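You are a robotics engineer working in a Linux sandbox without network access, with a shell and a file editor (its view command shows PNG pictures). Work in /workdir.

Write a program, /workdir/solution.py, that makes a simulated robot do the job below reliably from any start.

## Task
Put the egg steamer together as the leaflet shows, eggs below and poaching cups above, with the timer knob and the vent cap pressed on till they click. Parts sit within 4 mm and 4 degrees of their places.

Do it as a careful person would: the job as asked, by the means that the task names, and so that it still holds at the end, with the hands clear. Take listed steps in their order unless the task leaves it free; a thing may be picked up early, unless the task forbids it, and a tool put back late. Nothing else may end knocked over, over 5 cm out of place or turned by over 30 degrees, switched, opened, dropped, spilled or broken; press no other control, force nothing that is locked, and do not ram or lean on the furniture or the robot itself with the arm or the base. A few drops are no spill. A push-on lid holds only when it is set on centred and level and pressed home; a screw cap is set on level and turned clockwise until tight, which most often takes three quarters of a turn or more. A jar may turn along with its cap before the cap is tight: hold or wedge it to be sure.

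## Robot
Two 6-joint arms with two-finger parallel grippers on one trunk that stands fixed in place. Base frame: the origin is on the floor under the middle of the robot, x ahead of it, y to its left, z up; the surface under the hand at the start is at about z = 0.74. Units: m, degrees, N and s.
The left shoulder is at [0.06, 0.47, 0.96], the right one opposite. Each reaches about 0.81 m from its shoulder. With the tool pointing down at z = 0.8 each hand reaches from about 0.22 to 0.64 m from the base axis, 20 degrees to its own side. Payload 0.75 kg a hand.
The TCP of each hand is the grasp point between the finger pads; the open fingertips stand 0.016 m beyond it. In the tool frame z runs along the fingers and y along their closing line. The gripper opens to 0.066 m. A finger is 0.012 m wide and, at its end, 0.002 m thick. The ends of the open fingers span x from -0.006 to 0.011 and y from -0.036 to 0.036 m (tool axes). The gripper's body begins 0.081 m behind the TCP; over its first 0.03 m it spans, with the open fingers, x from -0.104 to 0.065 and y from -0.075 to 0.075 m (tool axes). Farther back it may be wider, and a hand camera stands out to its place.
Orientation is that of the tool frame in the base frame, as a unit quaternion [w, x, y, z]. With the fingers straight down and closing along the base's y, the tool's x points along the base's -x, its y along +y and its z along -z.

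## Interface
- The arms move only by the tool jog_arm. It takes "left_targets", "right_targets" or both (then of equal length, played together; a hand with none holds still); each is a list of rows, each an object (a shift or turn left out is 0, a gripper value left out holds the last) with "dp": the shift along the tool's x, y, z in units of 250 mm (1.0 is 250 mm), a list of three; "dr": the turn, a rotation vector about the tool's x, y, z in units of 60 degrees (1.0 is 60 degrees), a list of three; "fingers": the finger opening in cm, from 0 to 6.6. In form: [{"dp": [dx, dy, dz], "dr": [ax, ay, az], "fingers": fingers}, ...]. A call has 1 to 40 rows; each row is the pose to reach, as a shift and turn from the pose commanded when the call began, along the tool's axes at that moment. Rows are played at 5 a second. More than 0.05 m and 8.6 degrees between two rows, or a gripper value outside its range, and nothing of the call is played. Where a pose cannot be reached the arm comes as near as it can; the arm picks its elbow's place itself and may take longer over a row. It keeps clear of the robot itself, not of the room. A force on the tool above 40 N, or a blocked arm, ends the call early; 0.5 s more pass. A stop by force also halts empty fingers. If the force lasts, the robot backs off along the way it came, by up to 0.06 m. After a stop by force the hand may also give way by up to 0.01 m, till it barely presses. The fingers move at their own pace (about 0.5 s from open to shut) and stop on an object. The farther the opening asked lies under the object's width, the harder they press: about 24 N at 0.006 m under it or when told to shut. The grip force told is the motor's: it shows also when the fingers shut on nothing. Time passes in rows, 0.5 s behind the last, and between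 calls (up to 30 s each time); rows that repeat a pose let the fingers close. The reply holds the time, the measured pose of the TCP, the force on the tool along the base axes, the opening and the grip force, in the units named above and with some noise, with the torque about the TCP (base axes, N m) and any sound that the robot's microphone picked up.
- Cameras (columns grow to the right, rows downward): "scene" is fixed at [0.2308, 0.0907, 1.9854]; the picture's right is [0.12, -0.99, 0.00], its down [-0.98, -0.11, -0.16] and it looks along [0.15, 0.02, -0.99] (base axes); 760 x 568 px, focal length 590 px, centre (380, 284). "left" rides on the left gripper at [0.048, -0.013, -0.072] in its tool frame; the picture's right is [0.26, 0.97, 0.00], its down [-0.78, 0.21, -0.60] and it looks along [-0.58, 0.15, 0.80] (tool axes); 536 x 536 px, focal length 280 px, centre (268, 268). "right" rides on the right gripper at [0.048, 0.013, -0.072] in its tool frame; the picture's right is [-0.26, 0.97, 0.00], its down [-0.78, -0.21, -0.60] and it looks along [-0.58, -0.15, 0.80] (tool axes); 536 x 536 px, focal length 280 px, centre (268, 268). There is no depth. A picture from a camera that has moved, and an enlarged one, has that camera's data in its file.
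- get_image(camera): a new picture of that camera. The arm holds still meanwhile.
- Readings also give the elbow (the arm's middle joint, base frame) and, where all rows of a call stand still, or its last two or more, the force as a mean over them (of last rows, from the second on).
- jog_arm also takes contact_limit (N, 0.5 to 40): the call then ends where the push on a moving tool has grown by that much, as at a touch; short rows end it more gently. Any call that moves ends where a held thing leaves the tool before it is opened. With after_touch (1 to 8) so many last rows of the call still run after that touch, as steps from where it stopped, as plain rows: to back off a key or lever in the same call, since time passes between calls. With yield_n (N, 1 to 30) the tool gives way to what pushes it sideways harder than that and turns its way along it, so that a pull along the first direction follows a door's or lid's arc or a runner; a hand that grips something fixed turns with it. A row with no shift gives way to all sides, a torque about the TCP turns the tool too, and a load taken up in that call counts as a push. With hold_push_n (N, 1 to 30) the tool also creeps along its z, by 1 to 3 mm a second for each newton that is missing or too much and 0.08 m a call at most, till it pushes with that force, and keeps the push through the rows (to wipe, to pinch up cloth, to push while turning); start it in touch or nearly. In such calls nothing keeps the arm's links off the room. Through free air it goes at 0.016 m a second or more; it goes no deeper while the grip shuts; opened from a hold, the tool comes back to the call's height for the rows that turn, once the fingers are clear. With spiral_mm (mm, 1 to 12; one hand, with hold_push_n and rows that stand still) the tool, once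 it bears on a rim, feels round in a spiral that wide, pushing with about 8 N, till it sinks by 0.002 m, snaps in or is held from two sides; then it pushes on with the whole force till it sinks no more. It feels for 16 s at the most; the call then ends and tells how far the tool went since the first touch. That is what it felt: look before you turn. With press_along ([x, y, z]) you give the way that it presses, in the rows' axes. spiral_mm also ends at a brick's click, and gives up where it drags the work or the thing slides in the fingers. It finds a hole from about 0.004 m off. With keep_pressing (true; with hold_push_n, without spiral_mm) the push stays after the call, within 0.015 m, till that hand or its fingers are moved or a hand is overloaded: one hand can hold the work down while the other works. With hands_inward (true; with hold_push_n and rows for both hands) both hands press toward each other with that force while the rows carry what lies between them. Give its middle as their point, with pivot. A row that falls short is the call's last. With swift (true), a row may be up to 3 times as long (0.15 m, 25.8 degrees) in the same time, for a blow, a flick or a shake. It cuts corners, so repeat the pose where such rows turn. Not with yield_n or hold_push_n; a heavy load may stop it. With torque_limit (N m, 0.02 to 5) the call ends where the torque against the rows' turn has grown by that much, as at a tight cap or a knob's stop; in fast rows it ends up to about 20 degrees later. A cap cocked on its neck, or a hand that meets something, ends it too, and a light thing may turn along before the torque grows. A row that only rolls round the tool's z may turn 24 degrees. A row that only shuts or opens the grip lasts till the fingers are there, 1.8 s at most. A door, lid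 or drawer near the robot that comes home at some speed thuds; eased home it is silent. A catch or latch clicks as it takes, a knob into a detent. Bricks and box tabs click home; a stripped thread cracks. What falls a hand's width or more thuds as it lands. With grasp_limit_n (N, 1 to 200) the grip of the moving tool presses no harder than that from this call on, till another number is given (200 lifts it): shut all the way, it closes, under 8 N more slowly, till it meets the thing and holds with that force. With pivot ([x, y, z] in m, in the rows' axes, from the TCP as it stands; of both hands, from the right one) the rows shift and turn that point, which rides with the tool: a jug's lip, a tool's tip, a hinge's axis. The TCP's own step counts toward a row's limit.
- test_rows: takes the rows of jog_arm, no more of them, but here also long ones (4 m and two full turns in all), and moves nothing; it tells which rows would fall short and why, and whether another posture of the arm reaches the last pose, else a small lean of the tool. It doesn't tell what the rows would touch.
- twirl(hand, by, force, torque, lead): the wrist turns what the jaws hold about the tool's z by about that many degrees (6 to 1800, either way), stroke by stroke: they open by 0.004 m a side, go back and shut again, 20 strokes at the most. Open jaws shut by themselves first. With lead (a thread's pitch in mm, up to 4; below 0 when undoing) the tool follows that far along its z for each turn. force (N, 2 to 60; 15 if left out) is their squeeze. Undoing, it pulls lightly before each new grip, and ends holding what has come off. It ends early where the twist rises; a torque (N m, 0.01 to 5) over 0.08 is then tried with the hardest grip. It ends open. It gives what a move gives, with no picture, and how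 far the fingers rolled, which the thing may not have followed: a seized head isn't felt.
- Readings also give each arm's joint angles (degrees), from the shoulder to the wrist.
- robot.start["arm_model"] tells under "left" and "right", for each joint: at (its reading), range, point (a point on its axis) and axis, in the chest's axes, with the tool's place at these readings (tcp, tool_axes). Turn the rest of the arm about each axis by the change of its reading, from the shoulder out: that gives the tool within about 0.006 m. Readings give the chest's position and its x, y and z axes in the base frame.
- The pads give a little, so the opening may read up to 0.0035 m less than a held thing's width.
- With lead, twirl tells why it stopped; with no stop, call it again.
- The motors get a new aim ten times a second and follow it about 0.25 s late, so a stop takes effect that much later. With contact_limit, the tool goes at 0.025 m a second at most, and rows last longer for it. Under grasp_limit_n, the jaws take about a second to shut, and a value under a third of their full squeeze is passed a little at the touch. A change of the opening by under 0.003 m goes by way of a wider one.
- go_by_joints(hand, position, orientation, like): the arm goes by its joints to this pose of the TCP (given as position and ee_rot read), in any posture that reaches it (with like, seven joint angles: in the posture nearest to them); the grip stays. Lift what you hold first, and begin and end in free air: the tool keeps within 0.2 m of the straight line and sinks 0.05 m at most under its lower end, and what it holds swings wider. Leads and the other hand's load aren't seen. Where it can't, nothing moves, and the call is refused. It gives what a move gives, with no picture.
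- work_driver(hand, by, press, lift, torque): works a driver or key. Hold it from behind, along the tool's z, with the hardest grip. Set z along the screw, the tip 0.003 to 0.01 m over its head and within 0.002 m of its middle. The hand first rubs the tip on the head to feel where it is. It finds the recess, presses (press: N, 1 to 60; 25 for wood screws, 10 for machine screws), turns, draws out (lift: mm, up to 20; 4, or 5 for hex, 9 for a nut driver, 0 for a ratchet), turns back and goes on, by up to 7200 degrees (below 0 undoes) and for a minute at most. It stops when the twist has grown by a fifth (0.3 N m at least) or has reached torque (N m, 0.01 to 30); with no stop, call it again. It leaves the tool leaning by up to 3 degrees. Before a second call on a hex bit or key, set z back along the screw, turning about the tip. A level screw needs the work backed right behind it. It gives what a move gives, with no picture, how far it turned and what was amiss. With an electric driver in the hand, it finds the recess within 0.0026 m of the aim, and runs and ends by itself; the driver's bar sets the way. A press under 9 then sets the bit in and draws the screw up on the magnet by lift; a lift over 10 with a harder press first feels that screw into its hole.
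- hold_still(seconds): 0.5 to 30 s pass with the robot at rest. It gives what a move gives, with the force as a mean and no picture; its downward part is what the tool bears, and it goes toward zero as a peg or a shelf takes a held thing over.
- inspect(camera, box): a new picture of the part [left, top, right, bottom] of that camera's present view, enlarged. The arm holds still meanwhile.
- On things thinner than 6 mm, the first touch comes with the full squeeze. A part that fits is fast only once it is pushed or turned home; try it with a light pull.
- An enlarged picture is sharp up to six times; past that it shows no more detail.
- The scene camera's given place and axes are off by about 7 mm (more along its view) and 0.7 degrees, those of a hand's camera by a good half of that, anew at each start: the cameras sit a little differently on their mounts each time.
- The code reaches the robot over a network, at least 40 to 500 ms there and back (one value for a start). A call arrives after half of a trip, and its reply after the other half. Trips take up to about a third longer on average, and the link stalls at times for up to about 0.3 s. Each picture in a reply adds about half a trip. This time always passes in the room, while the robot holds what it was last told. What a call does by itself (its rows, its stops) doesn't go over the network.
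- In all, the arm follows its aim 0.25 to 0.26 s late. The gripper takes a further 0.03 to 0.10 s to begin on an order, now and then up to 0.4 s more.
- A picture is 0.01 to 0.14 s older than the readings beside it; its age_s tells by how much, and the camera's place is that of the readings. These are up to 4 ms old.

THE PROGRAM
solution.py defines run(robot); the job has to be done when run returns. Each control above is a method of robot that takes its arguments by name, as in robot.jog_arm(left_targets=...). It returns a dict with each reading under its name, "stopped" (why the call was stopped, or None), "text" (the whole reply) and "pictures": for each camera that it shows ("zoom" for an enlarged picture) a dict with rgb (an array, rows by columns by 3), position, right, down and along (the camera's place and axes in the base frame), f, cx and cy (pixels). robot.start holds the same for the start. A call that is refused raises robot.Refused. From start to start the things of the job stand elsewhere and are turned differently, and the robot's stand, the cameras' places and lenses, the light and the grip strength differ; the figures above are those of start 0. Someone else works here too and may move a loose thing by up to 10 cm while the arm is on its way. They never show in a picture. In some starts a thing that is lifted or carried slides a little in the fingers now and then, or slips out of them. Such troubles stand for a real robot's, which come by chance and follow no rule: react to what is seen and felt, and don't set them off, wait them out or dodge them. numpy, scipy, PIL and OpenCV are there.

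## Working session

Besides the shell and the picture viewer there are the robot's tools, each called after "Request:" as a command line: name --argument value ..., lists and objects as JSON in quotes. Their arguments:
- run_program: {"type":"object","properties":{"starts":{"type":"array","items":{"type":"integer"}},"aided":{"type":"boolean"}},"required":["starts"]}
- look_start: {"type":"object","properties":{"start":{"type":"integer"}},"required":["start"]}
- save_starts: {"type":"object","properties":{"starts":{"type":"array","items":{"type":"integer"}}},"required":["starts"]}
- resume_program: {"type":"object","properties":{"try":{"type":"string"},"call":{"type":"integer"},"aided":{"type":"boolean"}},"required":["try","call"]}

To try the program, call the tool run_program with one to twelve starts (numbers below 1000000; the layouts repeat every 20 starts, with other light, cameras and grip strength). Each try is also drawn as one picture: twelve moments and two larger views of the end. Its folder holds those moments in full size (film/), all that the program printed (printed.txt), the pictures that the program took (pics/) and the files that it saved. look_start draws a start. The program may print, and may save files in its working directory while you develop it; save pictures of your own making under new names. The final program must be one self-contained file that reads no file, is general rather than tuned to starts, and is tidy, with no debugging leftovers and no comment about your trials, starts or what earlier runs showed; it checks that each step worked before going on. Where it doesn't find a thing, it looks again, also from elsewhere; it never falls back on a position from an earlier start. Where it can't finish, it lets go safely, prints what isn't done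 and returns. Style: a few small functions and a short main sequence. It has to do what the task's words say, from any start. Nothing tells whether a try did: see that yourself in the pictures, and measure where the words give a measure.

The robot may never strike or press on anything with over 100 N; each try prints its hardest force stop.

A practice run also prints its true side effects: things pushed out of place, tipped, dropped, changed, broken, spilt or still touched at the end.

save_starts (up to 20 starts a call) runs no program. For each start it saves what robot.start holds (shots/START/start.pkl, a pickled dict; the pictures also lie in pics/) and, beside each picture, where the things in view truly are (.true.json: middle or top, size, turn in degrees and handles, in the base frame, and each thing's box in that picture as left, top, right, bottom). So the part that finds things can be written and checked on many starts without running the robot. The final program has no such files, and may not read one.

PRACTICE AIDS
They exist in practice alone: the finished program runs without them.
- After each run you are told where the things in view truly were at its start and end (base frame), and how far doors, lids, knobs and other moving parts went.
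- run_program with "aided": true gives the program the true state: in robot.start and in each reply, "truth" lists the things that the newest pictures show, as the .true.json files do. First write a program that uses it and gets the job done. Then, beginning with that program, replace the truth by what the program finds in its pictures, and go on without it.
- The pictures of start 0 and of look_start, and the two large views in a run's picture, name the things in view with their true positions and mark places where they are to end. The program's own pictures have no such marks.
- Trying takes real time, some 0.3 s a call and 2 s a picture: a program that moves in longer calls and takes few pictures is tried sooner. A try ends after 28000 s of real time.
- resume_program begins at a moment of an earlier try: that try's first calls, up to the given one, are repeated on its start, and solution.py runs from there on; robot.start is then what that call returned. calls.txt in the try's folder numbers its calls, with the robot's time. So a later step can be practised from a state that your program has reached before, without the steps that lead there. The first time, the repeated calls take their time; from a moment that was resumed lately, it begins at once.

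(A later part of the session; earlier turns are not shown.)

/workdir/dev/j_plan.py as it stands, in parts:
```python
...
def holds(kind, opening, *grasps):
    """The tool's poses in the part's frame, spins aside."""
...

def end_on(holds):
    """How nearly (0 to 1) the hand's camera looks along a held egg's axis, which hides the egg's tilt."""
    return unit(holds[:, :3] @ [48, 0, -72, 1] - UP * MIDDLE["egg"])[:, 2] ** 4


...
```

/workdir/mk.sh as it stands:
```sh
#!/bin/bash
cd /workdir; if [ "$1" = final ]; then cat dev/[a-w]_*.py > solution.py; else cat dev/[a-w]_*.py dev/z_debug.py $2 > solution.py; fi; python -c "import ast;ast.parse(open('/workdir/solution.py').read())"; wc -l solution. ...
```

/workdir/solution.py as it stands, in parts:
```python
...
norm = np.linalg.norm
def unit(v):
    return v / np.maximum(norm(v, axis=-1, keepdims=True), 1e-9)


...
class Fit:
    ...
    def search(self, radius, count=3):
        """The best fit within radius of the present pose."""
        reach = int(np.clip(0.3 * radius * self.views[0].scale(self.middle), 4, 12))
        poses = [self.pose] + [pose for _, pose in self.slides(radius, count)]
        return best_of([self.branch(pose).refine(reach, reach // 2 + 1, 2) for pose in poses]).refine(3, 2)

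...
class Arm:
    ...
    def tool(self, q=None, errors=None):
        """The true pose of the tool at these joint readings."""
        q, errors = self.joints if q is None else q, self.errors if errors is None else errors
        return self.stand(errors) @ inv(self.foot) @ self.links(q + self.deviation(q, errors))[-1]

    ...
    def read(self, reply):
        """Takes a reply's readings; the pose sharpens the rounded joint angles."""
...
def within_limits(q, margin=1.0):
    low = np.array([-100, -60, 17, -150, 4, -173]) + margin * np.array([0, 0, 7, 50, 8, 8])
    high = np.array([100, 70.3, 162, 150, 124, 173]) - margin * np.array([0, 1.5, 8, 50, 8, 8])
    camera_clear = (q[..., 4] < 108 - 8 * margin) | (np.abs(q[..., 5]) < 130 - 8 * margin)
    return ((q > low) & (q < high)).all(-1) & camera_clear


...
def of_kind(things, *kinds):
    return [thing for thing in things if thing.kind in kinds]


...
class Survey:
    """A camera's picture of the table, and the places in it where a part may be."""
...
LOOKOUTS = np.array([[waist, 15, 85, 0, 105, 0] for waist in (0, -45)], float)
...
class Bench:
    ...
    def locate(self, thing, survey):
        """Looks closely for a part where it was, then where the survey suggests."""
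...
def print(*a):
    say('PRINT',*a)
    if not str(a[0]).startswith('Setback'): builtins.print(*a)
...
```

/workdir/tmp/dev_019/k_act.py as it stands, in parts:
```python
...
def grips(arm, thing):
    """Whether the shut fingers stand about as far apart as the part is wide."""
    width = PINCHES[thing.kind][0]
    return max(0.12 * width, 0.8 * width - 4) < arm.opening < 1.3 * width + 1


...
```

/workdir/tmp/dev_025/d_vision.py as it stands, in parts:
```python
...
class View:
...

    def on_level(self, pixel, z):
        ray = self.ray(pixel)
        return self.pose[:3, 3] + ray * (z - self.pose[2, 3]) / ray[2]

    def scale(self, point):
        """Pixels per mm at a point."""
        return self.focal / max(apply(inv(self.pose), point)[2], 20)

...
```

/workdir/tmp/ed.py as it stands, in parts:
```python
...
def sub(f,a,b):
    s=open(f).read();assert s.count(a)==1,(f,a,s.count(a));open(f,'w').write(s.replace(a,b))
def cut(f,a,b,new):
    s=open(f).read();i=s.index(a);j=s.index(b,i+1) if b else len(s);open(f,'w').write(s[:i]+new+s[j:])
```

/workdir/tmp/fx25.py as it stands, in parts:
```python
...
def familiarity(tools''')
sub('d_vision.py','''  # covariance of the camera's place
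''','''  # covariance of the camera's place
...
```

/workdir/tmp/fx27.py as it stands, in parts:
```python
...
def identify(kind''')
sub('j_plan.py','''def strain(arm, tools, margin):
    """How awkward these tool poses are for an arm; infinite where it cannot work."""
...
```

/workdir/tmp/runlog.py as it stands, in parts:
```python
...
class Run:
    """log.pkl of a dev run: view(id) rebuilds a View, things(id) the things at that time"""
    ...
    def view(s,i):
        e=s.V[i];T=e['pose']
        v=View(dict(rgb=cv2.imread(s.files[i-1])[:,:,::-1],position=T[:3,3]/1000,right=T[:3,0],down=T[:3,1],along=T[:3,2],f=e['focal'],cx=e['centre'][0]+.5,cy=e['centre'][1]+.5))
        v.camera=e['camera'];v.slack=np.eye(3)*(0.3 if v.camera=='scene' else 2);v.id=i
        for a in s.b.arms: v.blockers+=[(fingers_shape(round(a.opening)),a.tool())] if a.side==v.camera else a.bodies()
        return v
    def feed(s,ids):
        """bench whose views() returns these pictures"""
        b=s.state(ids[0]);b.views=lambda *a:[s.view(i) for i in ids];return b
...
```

View /workdir/tmp/v.jpg

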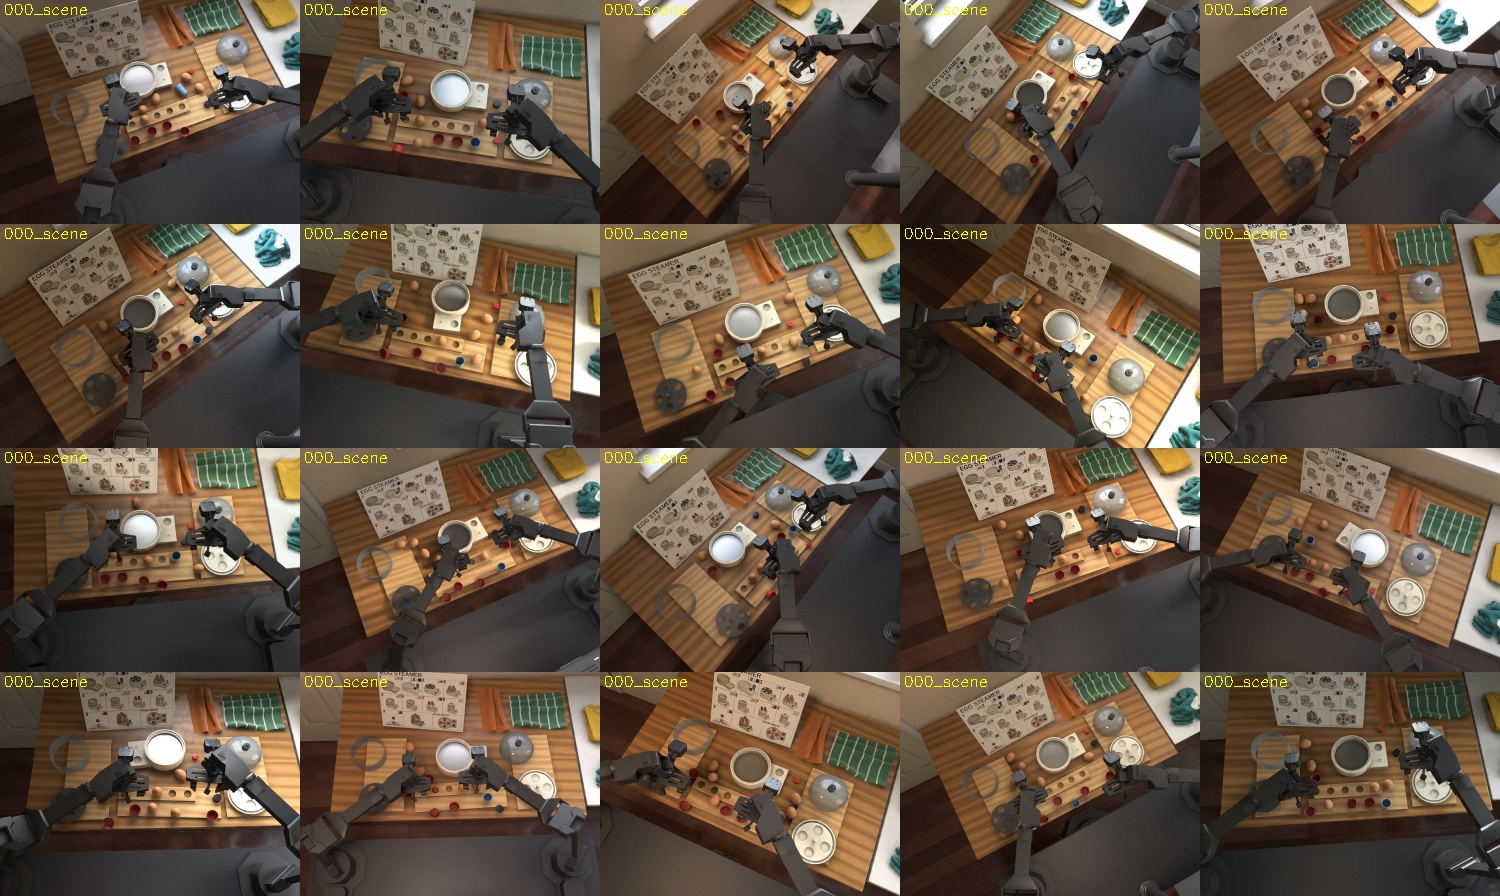

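```bash
cd /workdir/tmp; cat > fx28.py <<'EOF'
from ed import *
sub('j_plan.py','def end_on(holds):','def end_on(grips):')
sub('j_plan.py','unit(holds[:, :3]','unit(grips[:, :3]')
import glob
for f in sorted(glob.glob('[a-w]_*.py')):
    s=open(f).read().rstrip('\n')+('\n' if f.startswith('l_') else '\n\n\n');open(f,'w').write(s)
EOF
python3 fx28.py; cd ..; ./mk.sh final; python3 -m pyflakes solution.py 2>&1 | head; python3 - <<'EOF'
import ast,re,collections
s=open('solution.py').read();t=ast.parse(s)
names=collections.Counter(re.findall(r'[A-Za-z_]\w*',s))
print('unused',[n.name for n in ast.walk(t) if isinstance(n,(ast.FunctionDef,ast.ClassDef)) and names[n.name]<2],[x.id for n in t.body if isinstance(n,ast.Assign) for x in ast.walk(n.targets[0]) if isinstance(x,ast.Name) and names[x.id]<2])
print('long lines',[(i+1,len(l)) for i,l in enumerate(s.split('\n')) if len(l)>125])
print('longest',sorted(((n.end_lineno-n.lineno+1,n.name) for n in ast.walk(t) if isinstance(n,ast.FunctionDef)),reverse=True)[:8])
print([l for l in s.split('\n') if re.search(r'open\(|pickle|truth|aided|trial|debug',l)])
EOF
grep -n "#" solution.py | grep -v "# ------" | cut -c1-170; cd tmp; python3 p1.py 21 | cut -c1-300
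```

```text
2089 solution.py
python3.13: No module named pyflakes
unused ['on_level'] []
long lines [(545, 126), (546, 127), (606, 126), (956, 127), (1053, 126), (1605, 127), (1676, 126), (1916, 127)]
longest [(34, '__init__'), (33, 'step'), (26, 'viewpoints'), (26, 'rests'), (23, 'slides'), (23, 'set_in'), (22, 'identify'), (21, 'travel')]
[]
161:# An edge maps the eye's place to rows of: point, tangent, outward direction, colour cue.
162:# The cue weighs the step in log RGB from the outer to the inner side; it has to come out positive.
284:EGG_SINK = (9.7, 4.3)  # into a hole of the holder: standing, lying
374:SYMMETRY = {"base": 360, "rack": 72, "tier": 90, "tray": 360, "board": 180, "leaflet": 360}  # all others are round
412:        self.slack = np.eye(3) * 1e-4  # covariance of the camera's place
624:GIVE = np.array([0.3, 0.17, 0.107, 0.5, 0.5, 0.5])  # degrees per N m
625:FRICTION = np.array([0.26, 0.17, 0.5, 0.18, 0.15, 0.33])  # degrees of command that do not move a joint
628:# Sigmas of an arm's errors: joint zeros, pose of its foot, pose of its camera, bending under weight.
648:        self.work = None  # the part that the hand last went for; a click is put down to it
897:        self.glimpse = None  # its fit in the last picture of the whole table
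1107:# How each part shows from above: the least and greatest radius of its outline, the circle (radius, height
1108:# over its middle) on which its colour is taken, and that colour against the wood as log R/G, log B/G, log sum.
1116:FURNITURE = {"leaflet": (1, 740), "tray": (1, 400), "board": (2, 490)}  # how many, and about how far ahead
1117:LYING = {"egg": 95, "cup": 81, "beaker": 88, "cap": 90, "knob": 90}  # the tilt of a part on its side
1280:        self.home = NOWHERE  # where the base was first seen
1282:        self.tried = []  # tool poses that did not get the present part seated
1414:# How a part is pinched: its width, the good grasps, and ever weaker ones for where there is no other way. A grasp
1415:# is a height on the part's axis, the depth past the TCP that meets it, and the closing line's skew against square.
1425:WALLS = {"ring": (-83.5, 83.5), "base": (-88.6, 88.6)}  # these are pinched so far from their axis
1426:# In the leaflet's order: what bears each part, its places and its height on that, and how deep it goes in.
1432:TABLE_EDGE = -102  # along the tray's x
1434:Leg = collections.namedtuple("Leg", "arm first last stop")  # first and last are the tool's poses
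1700:SQUEEZE = {"egg": 18}  # N; the other parts take the full grip
1701:RELEASE_HEIGHT = {"egg": 0, "knob": 2, "cap": 2}  # over the seat; 0.9 for the other parts
1904:TOLERANCE = 4  # mm and degrees
1905:SAG = {"egg": 1.6}  # an egg that leans goes on leaning slowly, so its tilt counts for more
1906:RESERVE = {"egg": 1.2}  # a part that has just been set in has to be so much better; 0.5 for the other parts
21 85s [egg]l0/0> [egg]r2/3> knob: r18/18=7 beaker: r33/33=4 rack: l16/23=3 egg: l33/33=12 r45/45=14 l18/18=10 l38/50=14 l3/8u l64/29=17 SL2 ring: l3/3=2 tier: r56/56=8 cup: l35/36=5 r41/42=6 l14/14=3 l6/8~ l45/35=5 SL3 lid: r60/60=8 cap: r1/0> l35/35=17 SL10
```

```bash
cd /workdir/tmp; python3 - <<'EOF'
from ed import *
cut('d_vision.py','    def on_level','    def scale','')
EOF
cd ..; ./mk.sh final; python3 - <<'EOF'
import dis,builtins,types,importlib.util
sp=importlib.util.spec_from_file_location('s','/workdir/solution.py');m=importlib.util.module_from_spec(sp);sp.loader.exec_module(m)
def walk(c):
    for i in dis.get_instructions(c):
        if i.opname=='LOAD_GLOBAL' and not hasattr(m,i.argval) and not hasattr(builtins,i.argval): print('undefined',i.argval,c.co_name)
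    for k in c.co_consts:
        if isinstance(k,types.CodeType): walk(k)
walk(compile(open('/workdir/solution.py').read(),'s','exec'));print('names ok')
EOF
cd tmp; python3 - <<'EOF'
from runlog import *
R=Run('025_start83');w=[i for i in R.V if 'zoom' not in R.files[i-1] and R.V[i]['camera']=='scene' and i<66][-1]
b=R.feed([72,73,74]);t=min(of_kind(b.things,'egg'),key=lambda t:norm(t.middle-[606,284,757]));b.locate(t,Survey(R.view(w)));print(t.middle)
for a in b.arms:
    for p in LOOKOUTS: q=p*np.where([1,0,0,1,0,1],a.outward,1);print(a.side,a.tool(q)[:3,3],within_limits(q))
EOF
rm -rf /workdir/__pycache__; cp -r ../dev dev_026; cp ../solution.py sol_026.py
```

```text
2085 solution.py
names ok
[606.4 284.2 757.2]
left [ 254.8  184.4 1001.7] True
left [ 356.4  294.2 1002.1] True
left [ 402.   436.6 1002.2] True
right [ 261.3 -191.  1000.9] True
right [ 360.3 -301.8 1001.7] True
right [ 403.2 -444.1 1002.3] True
```

Request:
run_program --starts '[101,104,105,106,107,108,109,110,111,116,117,120]'

```text
start 101: the program ran to its end; ended at 2531 s after 1333 calls; force stops 0; side effects: none; picture: runs/027_start101/film.png
truly, at the start (base frame, m): steamer base middle [0.581, 0.042, 0.772], turned -90.0 degrees; egg rack middle [0.37, 0.467, 0.779], turned -112.0 degrees; brown egg middle [0.611, 0.286, 0.76], turned 44.0 degrees; brown egg middle [0.422, 0.189, 0.781], turned -90.0 degrees; brown egg middle [0.325, 0.18, 0.778], turned -41.0 degrees; brown egg middle [0.519, 0.207, 0.76], turned -85.0 degrees; brown egg middle [0.449, -0.077, 0.778], turned 105.0 degrees; steam ring middle [0.602, 0.43, 0.78], turned -8.0 degrees; poaching tier middle [0.417, -0.28, 0.778], turned -90.0 degrees; poaching cup middle [0.29, 0.261, 0.761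], turned 106.0 degrees; poaching cup middle [0.532, 0.289, 0.755], turned 151.0 degrees; poaching cup middle [0.354, 0.099, 0.765], turned -90.0 degrees; poaching cup middle [0.354, 0.021, 0.765], turned -90.0 degrees; domed lid middle [0.613, -0.28, 0.796], turned -90.0 degrees; water beaker middle [0.354, -0.052, 0.78], turned -90.0 degrees; vent cap middle [0.387, -0.144, 0.758], turned 157.0 degrees
truly, at the end (base frame, m): steamer base middle [0.581, 0.042, 0.772], turned -90.0 degrees; egg rack middle [0.582, 0.08, 0.811], turned 53.0 degrees; brown egg middle [0.631, 0.079, 0.815], turned 42.0 degrees; brown egg middle [0.597, 0.032, 0.814], turned -95.0 degrees; brown egg middle [0.541, 0.052, 0.814], turned 96.0 degrees; brown egg middle [0.541, 0.11, 0.815], turned 41.0 degrees; steam ring middle [0.582, 0.079, 0.828], turned -97.0 degrees; poaching tier middle [0.581, 0.079, 0.879], turned 180.0 degrees; poaching cup middle [-0.292, 0.522, 0.015], turned 139.0 degrees; poaching cup middle [0.532, 0.289, 0.755], turned 151.0 degrees; poaching cup middle [0.353, 0.099, 0.765], turned -90.0 degrees; poaching cup middle [0.353, 0.021, 0.765], turned -90.0 degrees; domed lid middle [0.613, -0.28, 0.796], turned -90.0 degrees; water beaker middle [0.616, -0.049, 0.792], turned 152.0 degrees; vent cap middle [0.386, -0.144, 0.758], turned 157.0 degrees; timer knob middle [0.551, -0.05, 0.784], turned 141.0 degrees
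Setback: stopped in row 9 (left hand): the held thing left the tool; the commanded pose is now the measured one
Setback: stopped in row 6 (right hand): the held thing left the tool; the commanded pose is now the measured one
Setback: stopped in row 12 (right hand): the held thing left the tool; the commanded pose is now the measured one
Setback: the cup is not to be seen
Setback: the cup is not to be seen
Setback: the cup is not to be seen
Not done: cup, lid, cap.

start 104: the program ran to its end; ended at 2246 s after 1009 calls; force stops 0; side effects: none; picture: runs/027_start104/film.png
truly, at the start (base frame, m): steamer base middle [0.573, -0.056, 0.772], turned -88.0 degrees; egg rack middle [0.375, 0.385, 0.781], turned 23.0 degrees; brown egg middle [0.37, 0.226, 0.778], turned -13.0 degrees; brown egg middle [0.579, 0.181, 0.768], turned -88.0 degrees; brown egg middle [0.642, 0.157, 0.76], turned 24.0 degrees; brown egg middle [0.422, -0.043, 0.781], turned -90.0 degrees; brown egg middle [0.422, -0.109, 0.781], turned -90.0 degrees; steam ring middle [0.599, 0.393, 0.78], turned 77.0 degrees; poaching tier middle [0.4, -0.448, 0.778], turned -162.0 degrees; poaching cup middle [0.306, 0.057, 0.761], turned -7.0 degrees; poaching cup middle [0.473, 0.201, 0.76], turned 88.0 degrees; poaching cup middle [0.478, -0.236, 0.755], turned -137.0 degrees; poaching cup middle [0.354, -0.079, 0.765], turned -90.0 degrees; domed lid middle [0.613, -0.38, 0.796], turned -90.0 degrees; water beaker middle [0.348, -0.167, 0.78], turned 144.0 degrees; vent cap middle [0.584, -0.236, 0.748], turned -170.0 degrees
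truly, at the end (base frame, m): steamer base middle [0.573, -0.056, 0.772], turned -88.0 degrees; egg rack middle [0.572, -0.021, 0.811], turned -159.0 degrees; brown egg middle [0.53, 0.007, 0.814], turned -64.0 degrees; brown egg middle [0.585, 0.028, 0.814], turned -47.0 degrees; brown egg middle [0.533, -0.052, 0.814], turned -65.0 degrees; brown egg middle [0.621, -0.018, 0.815], turned 12.0 degrees; brown egg middle [0.59, -0.067, 0.814], turned 89.0 degrees; steam ring middle [0.573, -0.021, 0.828], turned 111.0 degrees; poaching tier middle [0.572, -0.021, 0.879], turned 92.0 degrees; poaching cup middle [0.622, -0.02, 0.877], turned -147.0 degrees; poaching cup middle [0.571, 0.029, 0.877], turned 153.0 degrees; poaching cup middle [0.523, -0.021, 0.877], turned -81.0 degrees; poaching cup middle [0.574, -0.071, 0.877], turned 165.0 degrees; domed lid middle [0.572, -0.021, 0.908], turned -124.0 degrees; water beaker middle [0.61, -0.147, 0.792], turned 74.0 degrees; vent cap middle [0.572, -0.021, 0.955], turned -107.0 degrees
Setback: a pose is out of reach
Setback: a pose is out of reach
The steamer is assembled.

start 105: the program ran to its end; ended at 1645 s after 819 calls; force stops 0; side effects: none; picture: runs/027_start105/film.png
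truly, at the start (base frame, m): steamer base middle [0.58, 0.045, 0.772], turned -90.0 degrees; egg rack middle [0.395, 0.437, 0.781], turned 5.0 degrees; brown egg middle [0.46, 0.293, 0.761], turned 73.0 degrees; brown egg middle [0.642, 0.255, 0.76], turned -100.0 degrees; brown egg middle [0.405, 0.125, 0.781], turned -89.0 degrees; brown egg middle [0.627, -0.156, 0.76], turned -159.0 degrees; brown egg middle [0.408, -0.007, 0.781], turned -89.0 degrees; steam ring middle [0.613, 0.42, 0.78], turned -90.0 degrees; poaching tier middle [0.417, -0.28, 0.778], turned -90.0 degrees; poaching cup middle [0.36, 0.309, 0.764], turned 41.0 degrees; poaching cup middle [0.336, 0.177, 0.765], turned -89.0 degrees; poaching cup middle [0.338, 0.099, 0.765], turned -89.0 degrees; poaching cup middle [0.32, 0.014, 0.765], turned 34.0 degrees; domed lid middle [0.613, -0.28, 0.796], turned -90.0 degrees; water beaker middle [0.311, -0.056, 0.78], turned 10.0 degrees; vent cap middle [0.518, -0.137, 0.748], turned -48.0 degrees
truly, at the end (base frame, m): steamer base middle [0.58, 0.045, 0.772], turned -90.0 degrees; egg rack middle [0.58, 0.082, 0.811], turned -92.0 degrees; brown egg middle [0.597, 0.129, 0.814], turned 165.0 degrees; brown egg middle [0.538, 0.054, 0.814], turned 57.0 degrees; brown egg middle [0.594, 0.034, 0.814], turned -133.0 degrees; brown egg middle [0.54, 0.113, 0.815], turned -91.0 degrees; brown egg middle [0.63, 0.08, 0.815], turned -35.0 degrees; steam ring middle [0.58, 0.079, 0.828], turned -74.0 degrees; poaching tier middle [0.582, 0.081, 0.879], turned -180.0 degrees; poaching cup middle [0.533, 0.08, 0.877], turned 86.0 degrees; poaching cup middle [0.633, 0.081, 0.877], turned 72.0 degrees; poaching cup middle [0.582, 0.031, 0.877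], turned -53.0 degrees; poaching cup middle [0.582, 0.13, 0.877], turned 52.0 degrees; domed lid middle [0.582, 0.082, 0.908], turned 28.0 degrees; water beaker middle [0.614, -0.047, 0.792], turned -124.0 degrees; vent cap middle [0.582, 0.082, 0.955], turned 18.0 degrees
Setback: a pose is out of reach
Setback: a pose is out of reach
The steamer is assembled.

start 106: the program ran to its end; ended at 2144 s after 1004 calls; force stops 0; side effects: none; picture: runs/027_start106/film.png
truly, at the start (base frame, m): steamer base middle [0.606, -0.142, 0.772], turned -176.0 degrees; egg rack middle [0.416, 0.252, 0.781], turned -18.0 degrees; brown egg middle [0.683, 0.055, 0.768], turned -149.0 degrees; brown egg middle [0.582, -0.329, 0.76], turned 166.0 degrees; brown egg middle [0.37, -0.311, 0.77], turned 61.0 degrees; brown egg middle [0.422, -0.143, 0.781], turned -90.0 degrees; brown egg middle [0.486, -0.284, 0.76], turned -142.0 degrees; steam ring middle [0.639, 0.247, 0.78], turned 9.0 degrees; poaching tier middle [0.393, -0.573, 0.778], turned -75.0 degrees; poaching cup middle [0.312, 0.096, 0.762], turned -92.0 degrees; poaching cup middle [0.499, 0.064, 0.755], turned 43.0 degrees; poaching cup middle [0.342, -0.047, 0.765], turned 39.0 degrees; poaching cup middle [0.302, -0.165, 0.76], turned -167.0 degrees; domed lid middle [0.623, -0.51, 0.796], turned -88.0 degrees; water beaker middle [0.336, -0.242, 0.78], turned -157.0 degrees; vent cap middle [0.662, -0.363, 0.748], turned -109.0 degrees
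truly, at the end (base frame, m): steamer base middle [0.606, -0.142, 0.772], turned -176.0 degrees; egg rack middle [0.64, -0.137, 0.811], turned -30.0 degrees; brown egg middle [0.595, -0.158, 0.814], turned 163.0 degrees; brown egg middle [0.607, -0.1, 0.815], turned -141.0 degrees; brown egg middle [0.689, -0.147, 0.814], turned -79.0 degrees; brown egg middle [0.646, -0.187, 0.814], turned -178.0 degrees; steam ring middle [0.641, -0.138, 0.828], turned 9.0 degrees; poaching tier middle [0.641, -0.138, 0.879], turned 94.0 degrees; poaching cup middle [0.638, -0.088, 0.877], turned 141.0 degrees; poaching cup middle [0.592, -0.142, 0.877], turned 38.0 degrees; poaching cup middle [0.645, -0.188, 0.877], turned 53.0 degrees; poaching cup middle [0.691, -0.133, 0.877], turned 27.0 degrees; domed lid middle [0.641, -0.138, 0.908], turned 15.0 degrees; water beaker middle [0.515, -0.183, 0.792], turned -161.0 degrees; vent cap middle [0.641, -0.138, 0.955], turned -24.0 degrees; timer knob middle [0.511, -0.119, 0.784], turned 3.0 degrees
The steamer is assembled.

start 107: the program ran to its end; ended at 1553 s after 741 calls; force stops 0; side effects: none; picture: runs/027_start107/film.png
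truly, at the start (base frame, m): steamer base middle [0.58, -0.055, 0.772], turned -90.0 degrees; egg rack middle [0.392, 0.418, 0.778], turned -4.0 degrees; brown egg middle [0.554, 0.122, 0.76], turned -77.0 degrees; brown egg middle [0.408, -0.2, 0.77], turned 77.0 degrees; brown egg middle [0.453, 0.266, 0.778], turned 38.0 degrees; brown egg middle [0.422, -0.043, 0.781], turned -90.0 degrees; brown egg middle [0.624, -0.277, 0.761], turned 10.0 degrees; steam ring middle [0.613, 0.32, 0.78], turned -90.0 degrees; poaching tier middle [0.424, -0.42, 0.778], turned -95.0 degrees; poaching cup middle [0.49, 0.151, 0.755], turned 159.0 degrees; poaching cup middle [0.323, 0.246, 0.765], turned 108.0 degrees; poaching cup middle [0.344, 0.145, 0.765], turned -119.0 degrees; poaching cup middle [0.351, 0.012, 0.765], turned -11.0 degrees; domed lid middle [0.641, -0.474, 0.795], turned 175.0 degrees; water beaker middle [0.383, -0.245, 0.78], turned -101.0 degrees; vent cap middle [0.499, -0.225, 0.748], turned -42.0 degrees
truly, at the end (base frame, m): steamer base middle [0.58, -0.055, 0.772], turned -90.0 degrees; egg rack middle [0.58, -0.02, 0.811], turned -163.0 degrees; brown egg middle [0.54, 0.01, 0.814], turned 40.0 degrees; brown egg middle [0.594, -0.068, 0.815], turned 8.0 degrees; brown egg middle [0.596, 0.027, 0.814], turned 112.0 degrees; brown egg middle [0.63, -0.021, 0.815], turned 172.0 degrees; brown egg middle [0.539, -0.049, 0.815], turned 44.0 degrees; steam ring middle [0.58, -0.02, 0.828], turned -55.0 degrees; poaching tier middle [0.58, -0.02, 0.879], turned 180.0 degrees; poaching cup middle [0.531, -0.02, 0.877], turned 104.0 degrees; poaching cup middle [0.582, 0.029, 0.877], turned -90.0 degrees; poaching cup middle [0.631, -0.02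, 0.877], turned -137.0 degrees; poaching cup middle [0.581, -0.07, 0.877], turned -11.0 degrees; domed lid middle [0.58, -0.02, 0.908], turned -78.0 degrees; water beaker middle [0.613, -0.148, 0.792], turned 177.0 degrees; vent cap middle [0.58, -0.02, 0.955], turned 30.0 degrees
Setback: a pose is out of reach
The steamer is assembled.

start 108: the program ran to its end; ended at 1562 s after 754 calls; force stops 0; side effects: none; picture: runs/027_start108/film.png
truly, at the start (base frame, m): steamer base middle [0.58, 0.045, 0.772], turned -90.0 degrees; egg rack middle [0.389, 0.504, 0.778], turned 156.0 degrees; brown egg middle [0.481, 0.3, 0.76], turned 161.0 degrees; brown egg middle [0.422, 0.189, 0.781], turned -90.0 degrees; brown egg middle [0.422, 0.123, 0.781], turned -90.0 degrees; brown egg middle [0.649, 0.28, 0.76], turned 25.0 degrees; brown egg middle [0.352, -0.212, 0.778], turned -71.0 degrees; steam ring middle [0.595, 0.428, 0.78], turned 175.0 degrees; poaching tier middle [0.359, -0.352, 0.778], turned -86.0 degrees; poaching cup middle [0.37, 0.302, 0.765], turned -153.0 degrees; poaching cup middle [0.354, 0.177, 0.765], turned -90.0 degrees; poaching cup middle [0.354, 0.099, 0.765], turned -90.0 degrees; poaching cup middle [0.309, 0.033, 0.761], turned 168.0 degrees; domed lid middle [0.556, -0.31, 0.796], turned 2.0 degrees; water beaker middle [0.53, -0.14, 0.77], turned -133.0 degrees; vent cap middle [0.309, -0.066, 0.753], turned 152.0 degrees
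truly, at the end (base frame, m): steamer base middle [0.58, 0.045, 0.772], turned -90.0 degrees; egg rack middle [0.58, 0.081, 0.811], turned 53.0 degrees; brown egg middle [0.539, 0.052, 0.815], turned 25.0 degrees; brown egg middle [0.63, 0.081, 0.815], turned 161.0 degrees; brown egg middle [0.595, 0.033, 0.815], turned -81.0 degrees; brown egg middle [0.54, 0.111, 0.815], turned 46.0 degrees; brown egg middle [0.596, 0.129, 0.815], turned -118.0 degrees; steam ring middle [0.579, 0.08, 0.828], turned -165.0 degrees; poaching tier middle [0.579, 0.081, 0.879], turned 90.0 degrees; poaching cup middle [0.53, 0.081, 0.877], turned 72.0 degrees; poaching cup middle [0.58, 0.131, 0.877], turned -135.0 degrees; poaching cup middle [0.58, 0.031, 0.877], turned -63.0 degrees; poaching cup middle [0.629, 0.08, 0.877], turned -27.0 degrees; domed lid middle [0.58, 0.081, 0.908], turned -52.0 degrees; water beaker middle [0.614, -0.048, 0.792], turned 165.0 degrees; vent cap middle [0.58, 0.081, 0.955], turned -82.0 degrees
Setback: the egg is not where it was
Setback: a pose is out of reach
The steamer is assembled.

start 109: the program ran to its end; ended at 1562 s after 680 calls; force stops 0; side effects: none; picture: runs/027_start109/film.png
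truly, at the start (base frame, m): steamer base middle [0.58, -0.055, 0.772], turned -90.0 degrees; egg rack middle [0.385, 0.312, 0.781], turned 65.0 degrees; brown egg middle [0.643, 0.194, 0.76], turned -158.0 degrees; brown egg middle [0.416, 0.077, 0.781], turned -88.0 degrees; brown egg middle [0.419, 0.011, 0.781], turned -88.0 degrees; brown egg middle [0.638, 0.139, 0.76], turned -161.0 degrees; brown egg middle [0.562, 0.181, 0.768], turned -169.0 degrees; steam ring middle [0.613, 0.32, 0.78], turned -90.0 degrees; poaching tier middle [0.419, -0.406, 0.778], turned -91.0 degrees; poaching cup middle [0.325, 0.068, 0.765], turned 92.0 degrees; poaching cup middle [0.526, 0.114, 0.755], turned 92.0 degrees; poaching cup middle [0.434, -0.22, 0.765], turned -17.0 degrees; poaching cup middle [0.355, -0.094, 0.765], turned -88.0 degrees; domed lid middle [0.63, -0.426, 0.796], turned 99.0 degrees; water beaker middle [0.318, 0.145, 0.78], turned 160.0 degrees; vent cap middle [0.607, -0.225, 0.748], turned -106.0 degrees
truly, at the end (base frame, m): steamer base middle [0.58, -0.055, 0.772], turned -90.0 degrees; egg rack middle [0.58, -0.021, 0.811], turned -90.0 degrees; brown egg middle [0.539, -0.05, 0.814], turned -50.0 degrees; brown egg middle [0.595, -0.068, 0.814], turned -114.0 degrees; brown egg middle [0.63, -0.021, 0.815], turned -69.0 degrees; brown egg middle [0.54, 0.009, 0.815], turned -164.0 degrees; brown egg middle [0.596, 0.027, 0.814], turned 111.0 degrees; steam ring middle [0.58, -0.02, 0.828], turned 178.0 degrees; poaching tier middle [0.579, -0.02, 0.879], turned 90.0 degrees; poaching cup middle [0.579, -0.07, 0.877], turned 67.0 degrees; poaching cup middle [0.529, -0.02, 0.877], turned 137.0 degrees; poaching cup middle [0.628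, -0.02, 0.877], turned 83.0 degrees; poaching cup middle [0.579, 0.031, 0.877], turned -87.0 degrees; domed lid middle [0.577, -0.021, 0.908], turned -162.0 degrees; water beaker middle [0.615, -0.148, 0.792], turned 131.0 degrees; vent cap middle [0.577, -0.021, 0.955], turned -133.0 degrees
Setback: a pose is out of reach
Setback: stopped in row 8 (right hand): the held thing left the tool; the commanded pose is now the measured one
The steamer is assembled.

start 110: the program ran to its end; ended at 1757 s after 834 calls; force stops 0; side effects: none; picture: runs/027_start110/film.png
truly, at the start (base frame, m): steamer base middle [0.513, -0.008, 0.772], turned -90.0 degrees; egg rack middle [0.341, 0.357, 0.781], turned 20.0 degrees; brown egg middle [0.56, 0.17, 0.768], turned -156.0 degrees; brown egg middle [0.425, 0.162, 0.765], turned -40.0 degrees; brown egg middle [0.659, 0.039, 0.768], turned 174.0 degrees; brown egg middle [0.372, 0.007, 0.781], turned -90.0 degrees; brown egg middle [0.314, -0.219, 0.77], turned 16.0 degrees; steam ring middle [0.58, 0.311, 0.78], turned 6.0 degrees; poaching tier middle [0.367, -0.33, 0.778], turned -90.0 degrees; poaching cup middle [0.304, 0.205, 0.765], turned -90.0 degrees; poaching cup middle [0.304, 0.127, 0.765], turned -90.0 degrees; poaching cup middle [0.278, 0.034, 0.765], turned 112.0 degrees; poaching cup middle [0.261, -0.046, 0.762], turned -61.0 degrees; domed lid middle [0.563, -0.33, 0.796], turned -90.0 degrees; water beaker middle [0.376, -0.12, 0.78], turned 175.0 degrees; vent cap middle [0.521, -0.212, 0.748], turned 7.0 degrees
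truly, at the end (base frame, m): steamer base middle [0.52, -0.038, 0.772], turned -81.0 degrees; egg rack middle [0.513, -0.002, 0.811], turned -81.0 degrees; brown egg middle [0.521, 0.047, 0.814], turned 175.0 degrees; brown egg middle [0.477, -0.037, 0.815], turned 126.0 degrees; brown egg middle [0.562, 0.006, 0.814], turned 139.0 degrees; brown egg middle [0.469, 0.021, 0.815], turned -56.0 degrees; brown egg middle [0.536, -0.046, 0.815], turned 160.0 degrees; steam ring middle [0.514, -0.003, 0.828], turned 20.0 degrees; poaching tier middle [0.514, -0.002, 0.879], turned -171.0 degrees; poaching cup middle [0.466, -0.011, 0.877], turned -172.0 degrees; poaching cup middle [0.508, 0.047, 0.877], turned -100.0 degrees; poaching cup middle [0.522, -0.051, 0.877], turned 40.0 degrees; poaching cup middle [0.564, 0.006, 0.877], turned 150.0 degrees; domed lid middle [0.514, -0.002, 0.908], turned 72.0 degrees; water beaker middle [0.566, -0.124, 0.792], turned 164.0 degrees; vent cap middle [0.514, -0.002, 0.955], turned -65.0 degrees
Setback: a pose is out of reach
Setback: the cup is not where it was
The steamer is assembled.

start 111: the program ran to its end; ended at 1478 s after 758 calls; force stops 0; side effects: none; picture: runs/027_start111/film.png
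truly, at the start (base frame, m): steamer base middle [0.575, -0.054, 0.772], turned -87.0 degrees; egg rack middle [0.369, 0.335, 0.781], turned 10.0 degrees; brown egg middle [0.659, 0.262, 0.77], turned 178.0 degrees; brown egg middle [0.506, 0.112, 0.76], turned -119.0 degrees; brown egg middle [0.643, 0.195, 0.76], turned 111.0 degrees; brown egg middle [0.565, 0.162, 0.76], turned -165.0 degrees; brown egg middle [0.422, -0.109, 0.781], turned -90.0 degrees; steam ring middle [0.608, 0.418, 0.78], turned 79.0 degrees; poaching tier middle [0.415, -0.415, 0.778], turned -92.0 degrees; poaching cup middle [0.305, 0.152, 0.76], turned 14.0 degrees; poaching cup middle [0.327, 0.077, 0.765], turned -21.0 degrees; poaching cup middle [0.305, -0.034, 0.76], turned -32.0 degrees; poaching cup middle [0.433, -0.242, 0.765], turned 159.0 degrees; domed lid middle [0.617, -0.455, 0.796], turned -174.0 degrees; water beaker middle [0.328, -0.16, 0.78], turned -101.0 degrees; vent cap middle [0.688, -0.247, 0.748], turned -33.0 degrees
truly, at the end (base frame, m): steamer base middle [0.575, -0.054, 0.772], turned -87.0 degrees; egg rack middle [0.572, -0.017, 0.811], turned -159.0 degrees; brown egg middle [0.585, 0.031, 0.814], turned 52.0 degrees; brown egg middle [0.589, -0.064, 0.815], turned 74.0 degrees; brown egg middle [0.53, 0.01, 0.814], turned -171.0 degrees; brown egg middle [0.533, -0.049, 0.814], turned -138.0 degrees; brown egg middle [0.622, -0.015, 0.815], turned -27.0 degrees; steam ring middle [0.573, -0.019, 0.828], turned -22.0 degrees; poaching tier middle [0.572, -0.018, 0.879], turned 93.0 degrees; poaching cup middle [0.57, 0.032, 0.877], turned 150.0 degrees; poaching cup middle [0.576, -0.067, 0.877], turned -44.0 degrees; poaching cup middle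 [0.621, -0.015, 0.877], turned 171.0 degrees; poaching cup middle [0.522, -0.02, 0.877], turned -127.0 degrees; domed lid middle [0.571, -0.018, 0.908], turned -55.0 degrees; water beaker middle [0.615, -0.143, 0.792], turned -62.0 degrees; vent cap middle [0.571, -0.018, 0.955], turned -2.0 degrees
Setback: a pose is out of reach
The steamer is assembled.

start 116: the program ran to its end; ended at 1590 s after 710 calls; force stops 0; side effects: none; picture: runs/027_start116/film.png
truly, at the start (base frame, m): steamer base middle [0.58, -0.055, 0.772], turned -90.0 degrees; egg rack middle [0.386, 0.365, 0.781], turned 75.0 degrees; brown egg middle [0.655, 0.202, 0.76], turned 125.0 degrees; brown egg middle [0.513, 0.149, 0.76], turned 53.0 degrees; brown egg middle [0.486, -0.234, 0.767], turned -101.0 degrees; brown egg middle [0.426, -0.055, 0.781], turned -88.0 degrees; brown egg middle [0.428, -0.121, 0.781], turned -88.0 degrees; steam ring middle [0.614, 0.403, 0.78], turned 104.0 degrees; poaching tier middle [0.415, -0.41, 0.778], turned -88.0 degrees; poaching cup middle [0.402, 0.211, 0.761], turned 152.0 degrees; poaching cup middle [0.474, 0.107, 0.755], turned 0.0 degrees; poaching cup middle [0.329, -0.012, 0.765], turned 109.0 degrees; poaching cup middle [0.308, 0.081, 0.761], turned -168.0 degrees; domed lid middle [0.628, -0.332, 0.796], turned 94.0 degrees; water beaker middle [0.362, -0.167, 0.78], turned -88.0 degrees; vent cap middle [0.422, 0.075, 0.758], turned -78.0 degrees
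truly, at the end (base frame, m): steamer base middle [0.58, -0.055, 0.772], turned -90.0 degrees; egg rack middle [0.58, -0.02, 0.811], turned -90.0 degrees; brown egg middle [0.539, -0.049, 0.815], turned 118.0 degrees; brown egg middle [0.539, 0.01, 0.815], turned -74.0 degrees; brown egg middle [0.594, -0.068, 0.814], turned 167.0 degrees; brown egg middle [0.629, -0.02, 0.814], turned 175.0 degrees; steam ring middle [0.58, -0.02, 0.828], turned 6.0 degrees; poaching tier middle [0.58, -0.02, 0.879], turned 180.0 degrees; poaching cup middle [0.58, 0.03, 0.877], turned -154.0 degrees; poaching cup middle [0.53, -0.02, 0.877], turned -54.0 degrees; poaching cup middle [0.63, -0.02, 0.877], turned -18.0 degrees; poaching cup middle [0.58, -0.069, 0.877], turned 64.0 degrees; domed lid middle [0.579, -0.019, 0.908], turned 58.0 degrees; water beaker middle [0.614, -0.148, 0.792], turned -160.0 degrees; vent cap middle [0.579, -0.019, 0.955], turned -134.0 degrees; timer knob middle [0.55, -0.148, 0.784], turned 134.0 degrees
The steamer is assembled.

start 117: the program ran to its end; ended at 962 s after 744 calls; force stops 0; side effects: es egg1 on the floor; picture: runs/027_start117/film.png
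truly, at the start (base frame, m): steamer base middle [0.58, -0.055, 0.772], turned -90.0 degrees; egg rack middle [0.379, 0.372, 0.781], turned 109.0 degrees; brown egg middle [0.472, 0.122, 0.767], turned -140.0 degrees; brown egg middle [0.375, 0.063, 0.774], turned -131.0 degrees; brown egg middle [0.532, -0.26, 0.761], turned -40.0 degrees; brown egg middle [0.463, -0.264, 0.764], turned 104.0 degrees; brown egg middle [0.527, 0.148, 0.76], turned -88.0 degrees; steam ring middle [0.615, 0.299, 0.78], turned -162.0 degrees; poaching tier middle [0.386, -0.391, 0.778], turned -3.0 degrees; poaching cup middle [0.455, 0.211, 0.763], turned 151.0 degrees; poaching cup middle [0.304, 0.176, 0.76], turned 121.0 degrees; poaching cup middle [0.354, -0.001, 0.765], turned -90.0 degrees; poaching cup middle [0.354, -0.079, 0.765], turned -90.0 degrees; domed lid middle [0.613, -0.38, 0.796], turned -90.0 degrees; water beaker middle [0.339, -0.225, 0.78], turned -57.0 degrees; vent cap middle [0.619, -0.234, 0.748], turned 100.0 degrees
truly, at the end (base frame, m): steamer base middle [0.58, -0.055, 0.772], turned -90.0 degrees; egg rack middle [0.58, -0.02, 0.811], turned -162.0 degrees; brown egg middle [0.472, 0.122, 0.767], turned -140.0 degrees; brown egg middle [0.368, 0.32, 0.02], turned -80.0 degrees; brown egg middle [0.532, -0.26, 0.761], turned -40.0 degrees; brown egg middle [0.463, -0.264, 0.764], turned 104.0 degrees; brown egg middle [0.527, 0.148, 0.76], turned -88.0 degrees; steam ring middle [0.615, 0.299, 0.78], turned -162.0 degrees; poaching tier middle [0.386, -0.391, 0.778], turned -3.0 degrees; poaching cup middle [0.455, 0.211, 0.763], turned 151.0 degrees; poaching cup middle [0.304, 0.176, 0.76], turned 121.0 degrees; poaching cup middle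 [0.354, -0.001, 0.765], turned -90.0 degrees; poaching cup middle [0.354, -0.079, 0.765], turned -90.0 degrees; domed lid middle [0.613, -0.38, 0.796], turned -90.0 degrees; water beaker middle [0.615, -0.148, 0.792], turned -139.0 degrees; vent cap middle [0.619, -0.234, 0.748], turned 100.0 degrees
Setback: stopped in row 8 (right hand): the held thing left the tool; the commanded pose is now the measured one
Setback: the egg is not to be seen
Setback: the egg is not to be seen
Setback: the egg is not to be seen
Not done: egg, ring, tier, cup, lid, cap.

start 120: the program ran to its end; ended at 2151 s after 1011 calls; force stops 0; side effects: none; picture: runs/027_start120/film.png
truly, at the start (base frame, m): steamer base middle [0.621, 0.115, 0.772], turned -94.0 degrees; egg rack middle [0.356, 0.384, 0.781], turned -88.0 degrees; brown egg middle [0.474, 0.18, 0.767], turned -81.0 degrees; brown egg middle [0.422, 0.189, 0.781], turned -90.0 degrees; brown egg middle [0.507, 0.098, 0.76], turned 64.0 degrees; brown egg middle [0.559, -0.09, 0.76], turned 134.0 degrees; brown egg middle [0.481, -0.13, 0.76], turned 13.0 degrees; steam ring middle [0.606, 0.51, 0.78], turned 96.0 degrees; poaching tier middle [0.394, -0.291, 0.778], turned -84.0 degrees; poaching cup middle [0.339, 0.269, 0.765], turned -2.0 degrees; poaching cup middle [0.354, 0.177, 0.765], turned -90.0 degrees; poaching cup middle [0.354, 0.099, 0.765], turned -90.0 degrees; poaching cup middle [0.304, 0.028, 0.76], turned 140.0 degrees; domed lid middle [0.618, -0.376, 0.796], turned -102.0 degrees; water beaker middle [0.505, -0.038, 0.758], turned -70.0 degrees; vent cap middle [0.586, -0.129, 0.748], turned 77.0 degrees
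truly, at the end (base frame, m): steamer base middle [0.621, 0.115, 0.772], turned -94.0 degrees; egg rack middle [0.625, 0.149, 0.811], turned -166.0 degrees; brown egg middle [0.675, 0.146, 0.814], turned 90.0 degrees; brown egg middle [0.637, 0.101, 0.815], turned 76.0 degrees; brown egg middle [0.583, 0.123, 0.815], turned 30.0 degrees; brown egg middle [0.587, 0.181, 0.815], turned 78.0 degrees; brown egg middle [0.644, 0.196, 0.815], turned 94.0 degrees; steam ring middle [0.624, 0.15, 0.828], turned 110.0 degrees; poaching tier middle [0.624, 0.15, 0.879], turned -5.0 degrees; poaching cup middle [0.576, 0.153, 0.877], turned -60.0 degrees; poaching cup middle [0.627, 0.2, 0.877], turned -148.0 degrees; poaching cup middle [0.674, 0.145, 0.877], turned -130.0 degrees; poaching cup middle [0.621, 0.1, 0.877], turned -35.0 degrees; domed lid middle [0.624, 0.151, 0.908], turned -61.0 degrees; water beaker middle [0.647, 0.02, 0.792], turned -7.0 degrees; vent cap middle [0.624, 0.151, 0.955], turned 134.0 degrees
Setback: a pose is out of reach
The steamer is assembled.
```

```bash
cd /workdir; ls runs | tail -30; cat runs/027_start101/printed.txt; echo ------; cat runs/027_start117/printed.txt; ls runs/027_start101
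```

```text
024_start69
024_start70
024_start73
024_start74
024_start76
024_start78
025_start80
025_start82
025_start83
025_start86
025_start91
025_start92
025_start93
025_start94
025_start95
025_start97
025_start98
025_start99
027_start101
027_start104
027_start105
027_start106
027_start107
027_start108
027_start109
027_start110
027_start111
027_start116
027_start117
027_start120
Setback: stopped in row 9 (left hand): the held thing left the tool; the commanded pose is now the measured one
Setback: stopped in row 6 (right hand): the held thing left the tool; the commanded pose is now the measured one
Setback: stopped in row 12 (right hand): the held thing left the tool; the commanded pose is now the measured one
Setback: the cup is not to be seen
Setback: the cup is not to be seen
Setback: the cup is not to be seen
Not done: cup, lid, cap.
------
Setback: stopped in row 8 (right hand): the held thing left the tool; the commanded pose is now the measured one
Setback: the egg is not to be seen
Setback: the egg is not to be seen
Setback: the egg is not to be seen
Not done: egg, ring, tier, cup, lid, cap.
calls.txt
film
film.png
pics
printed.txt
solution.py
```

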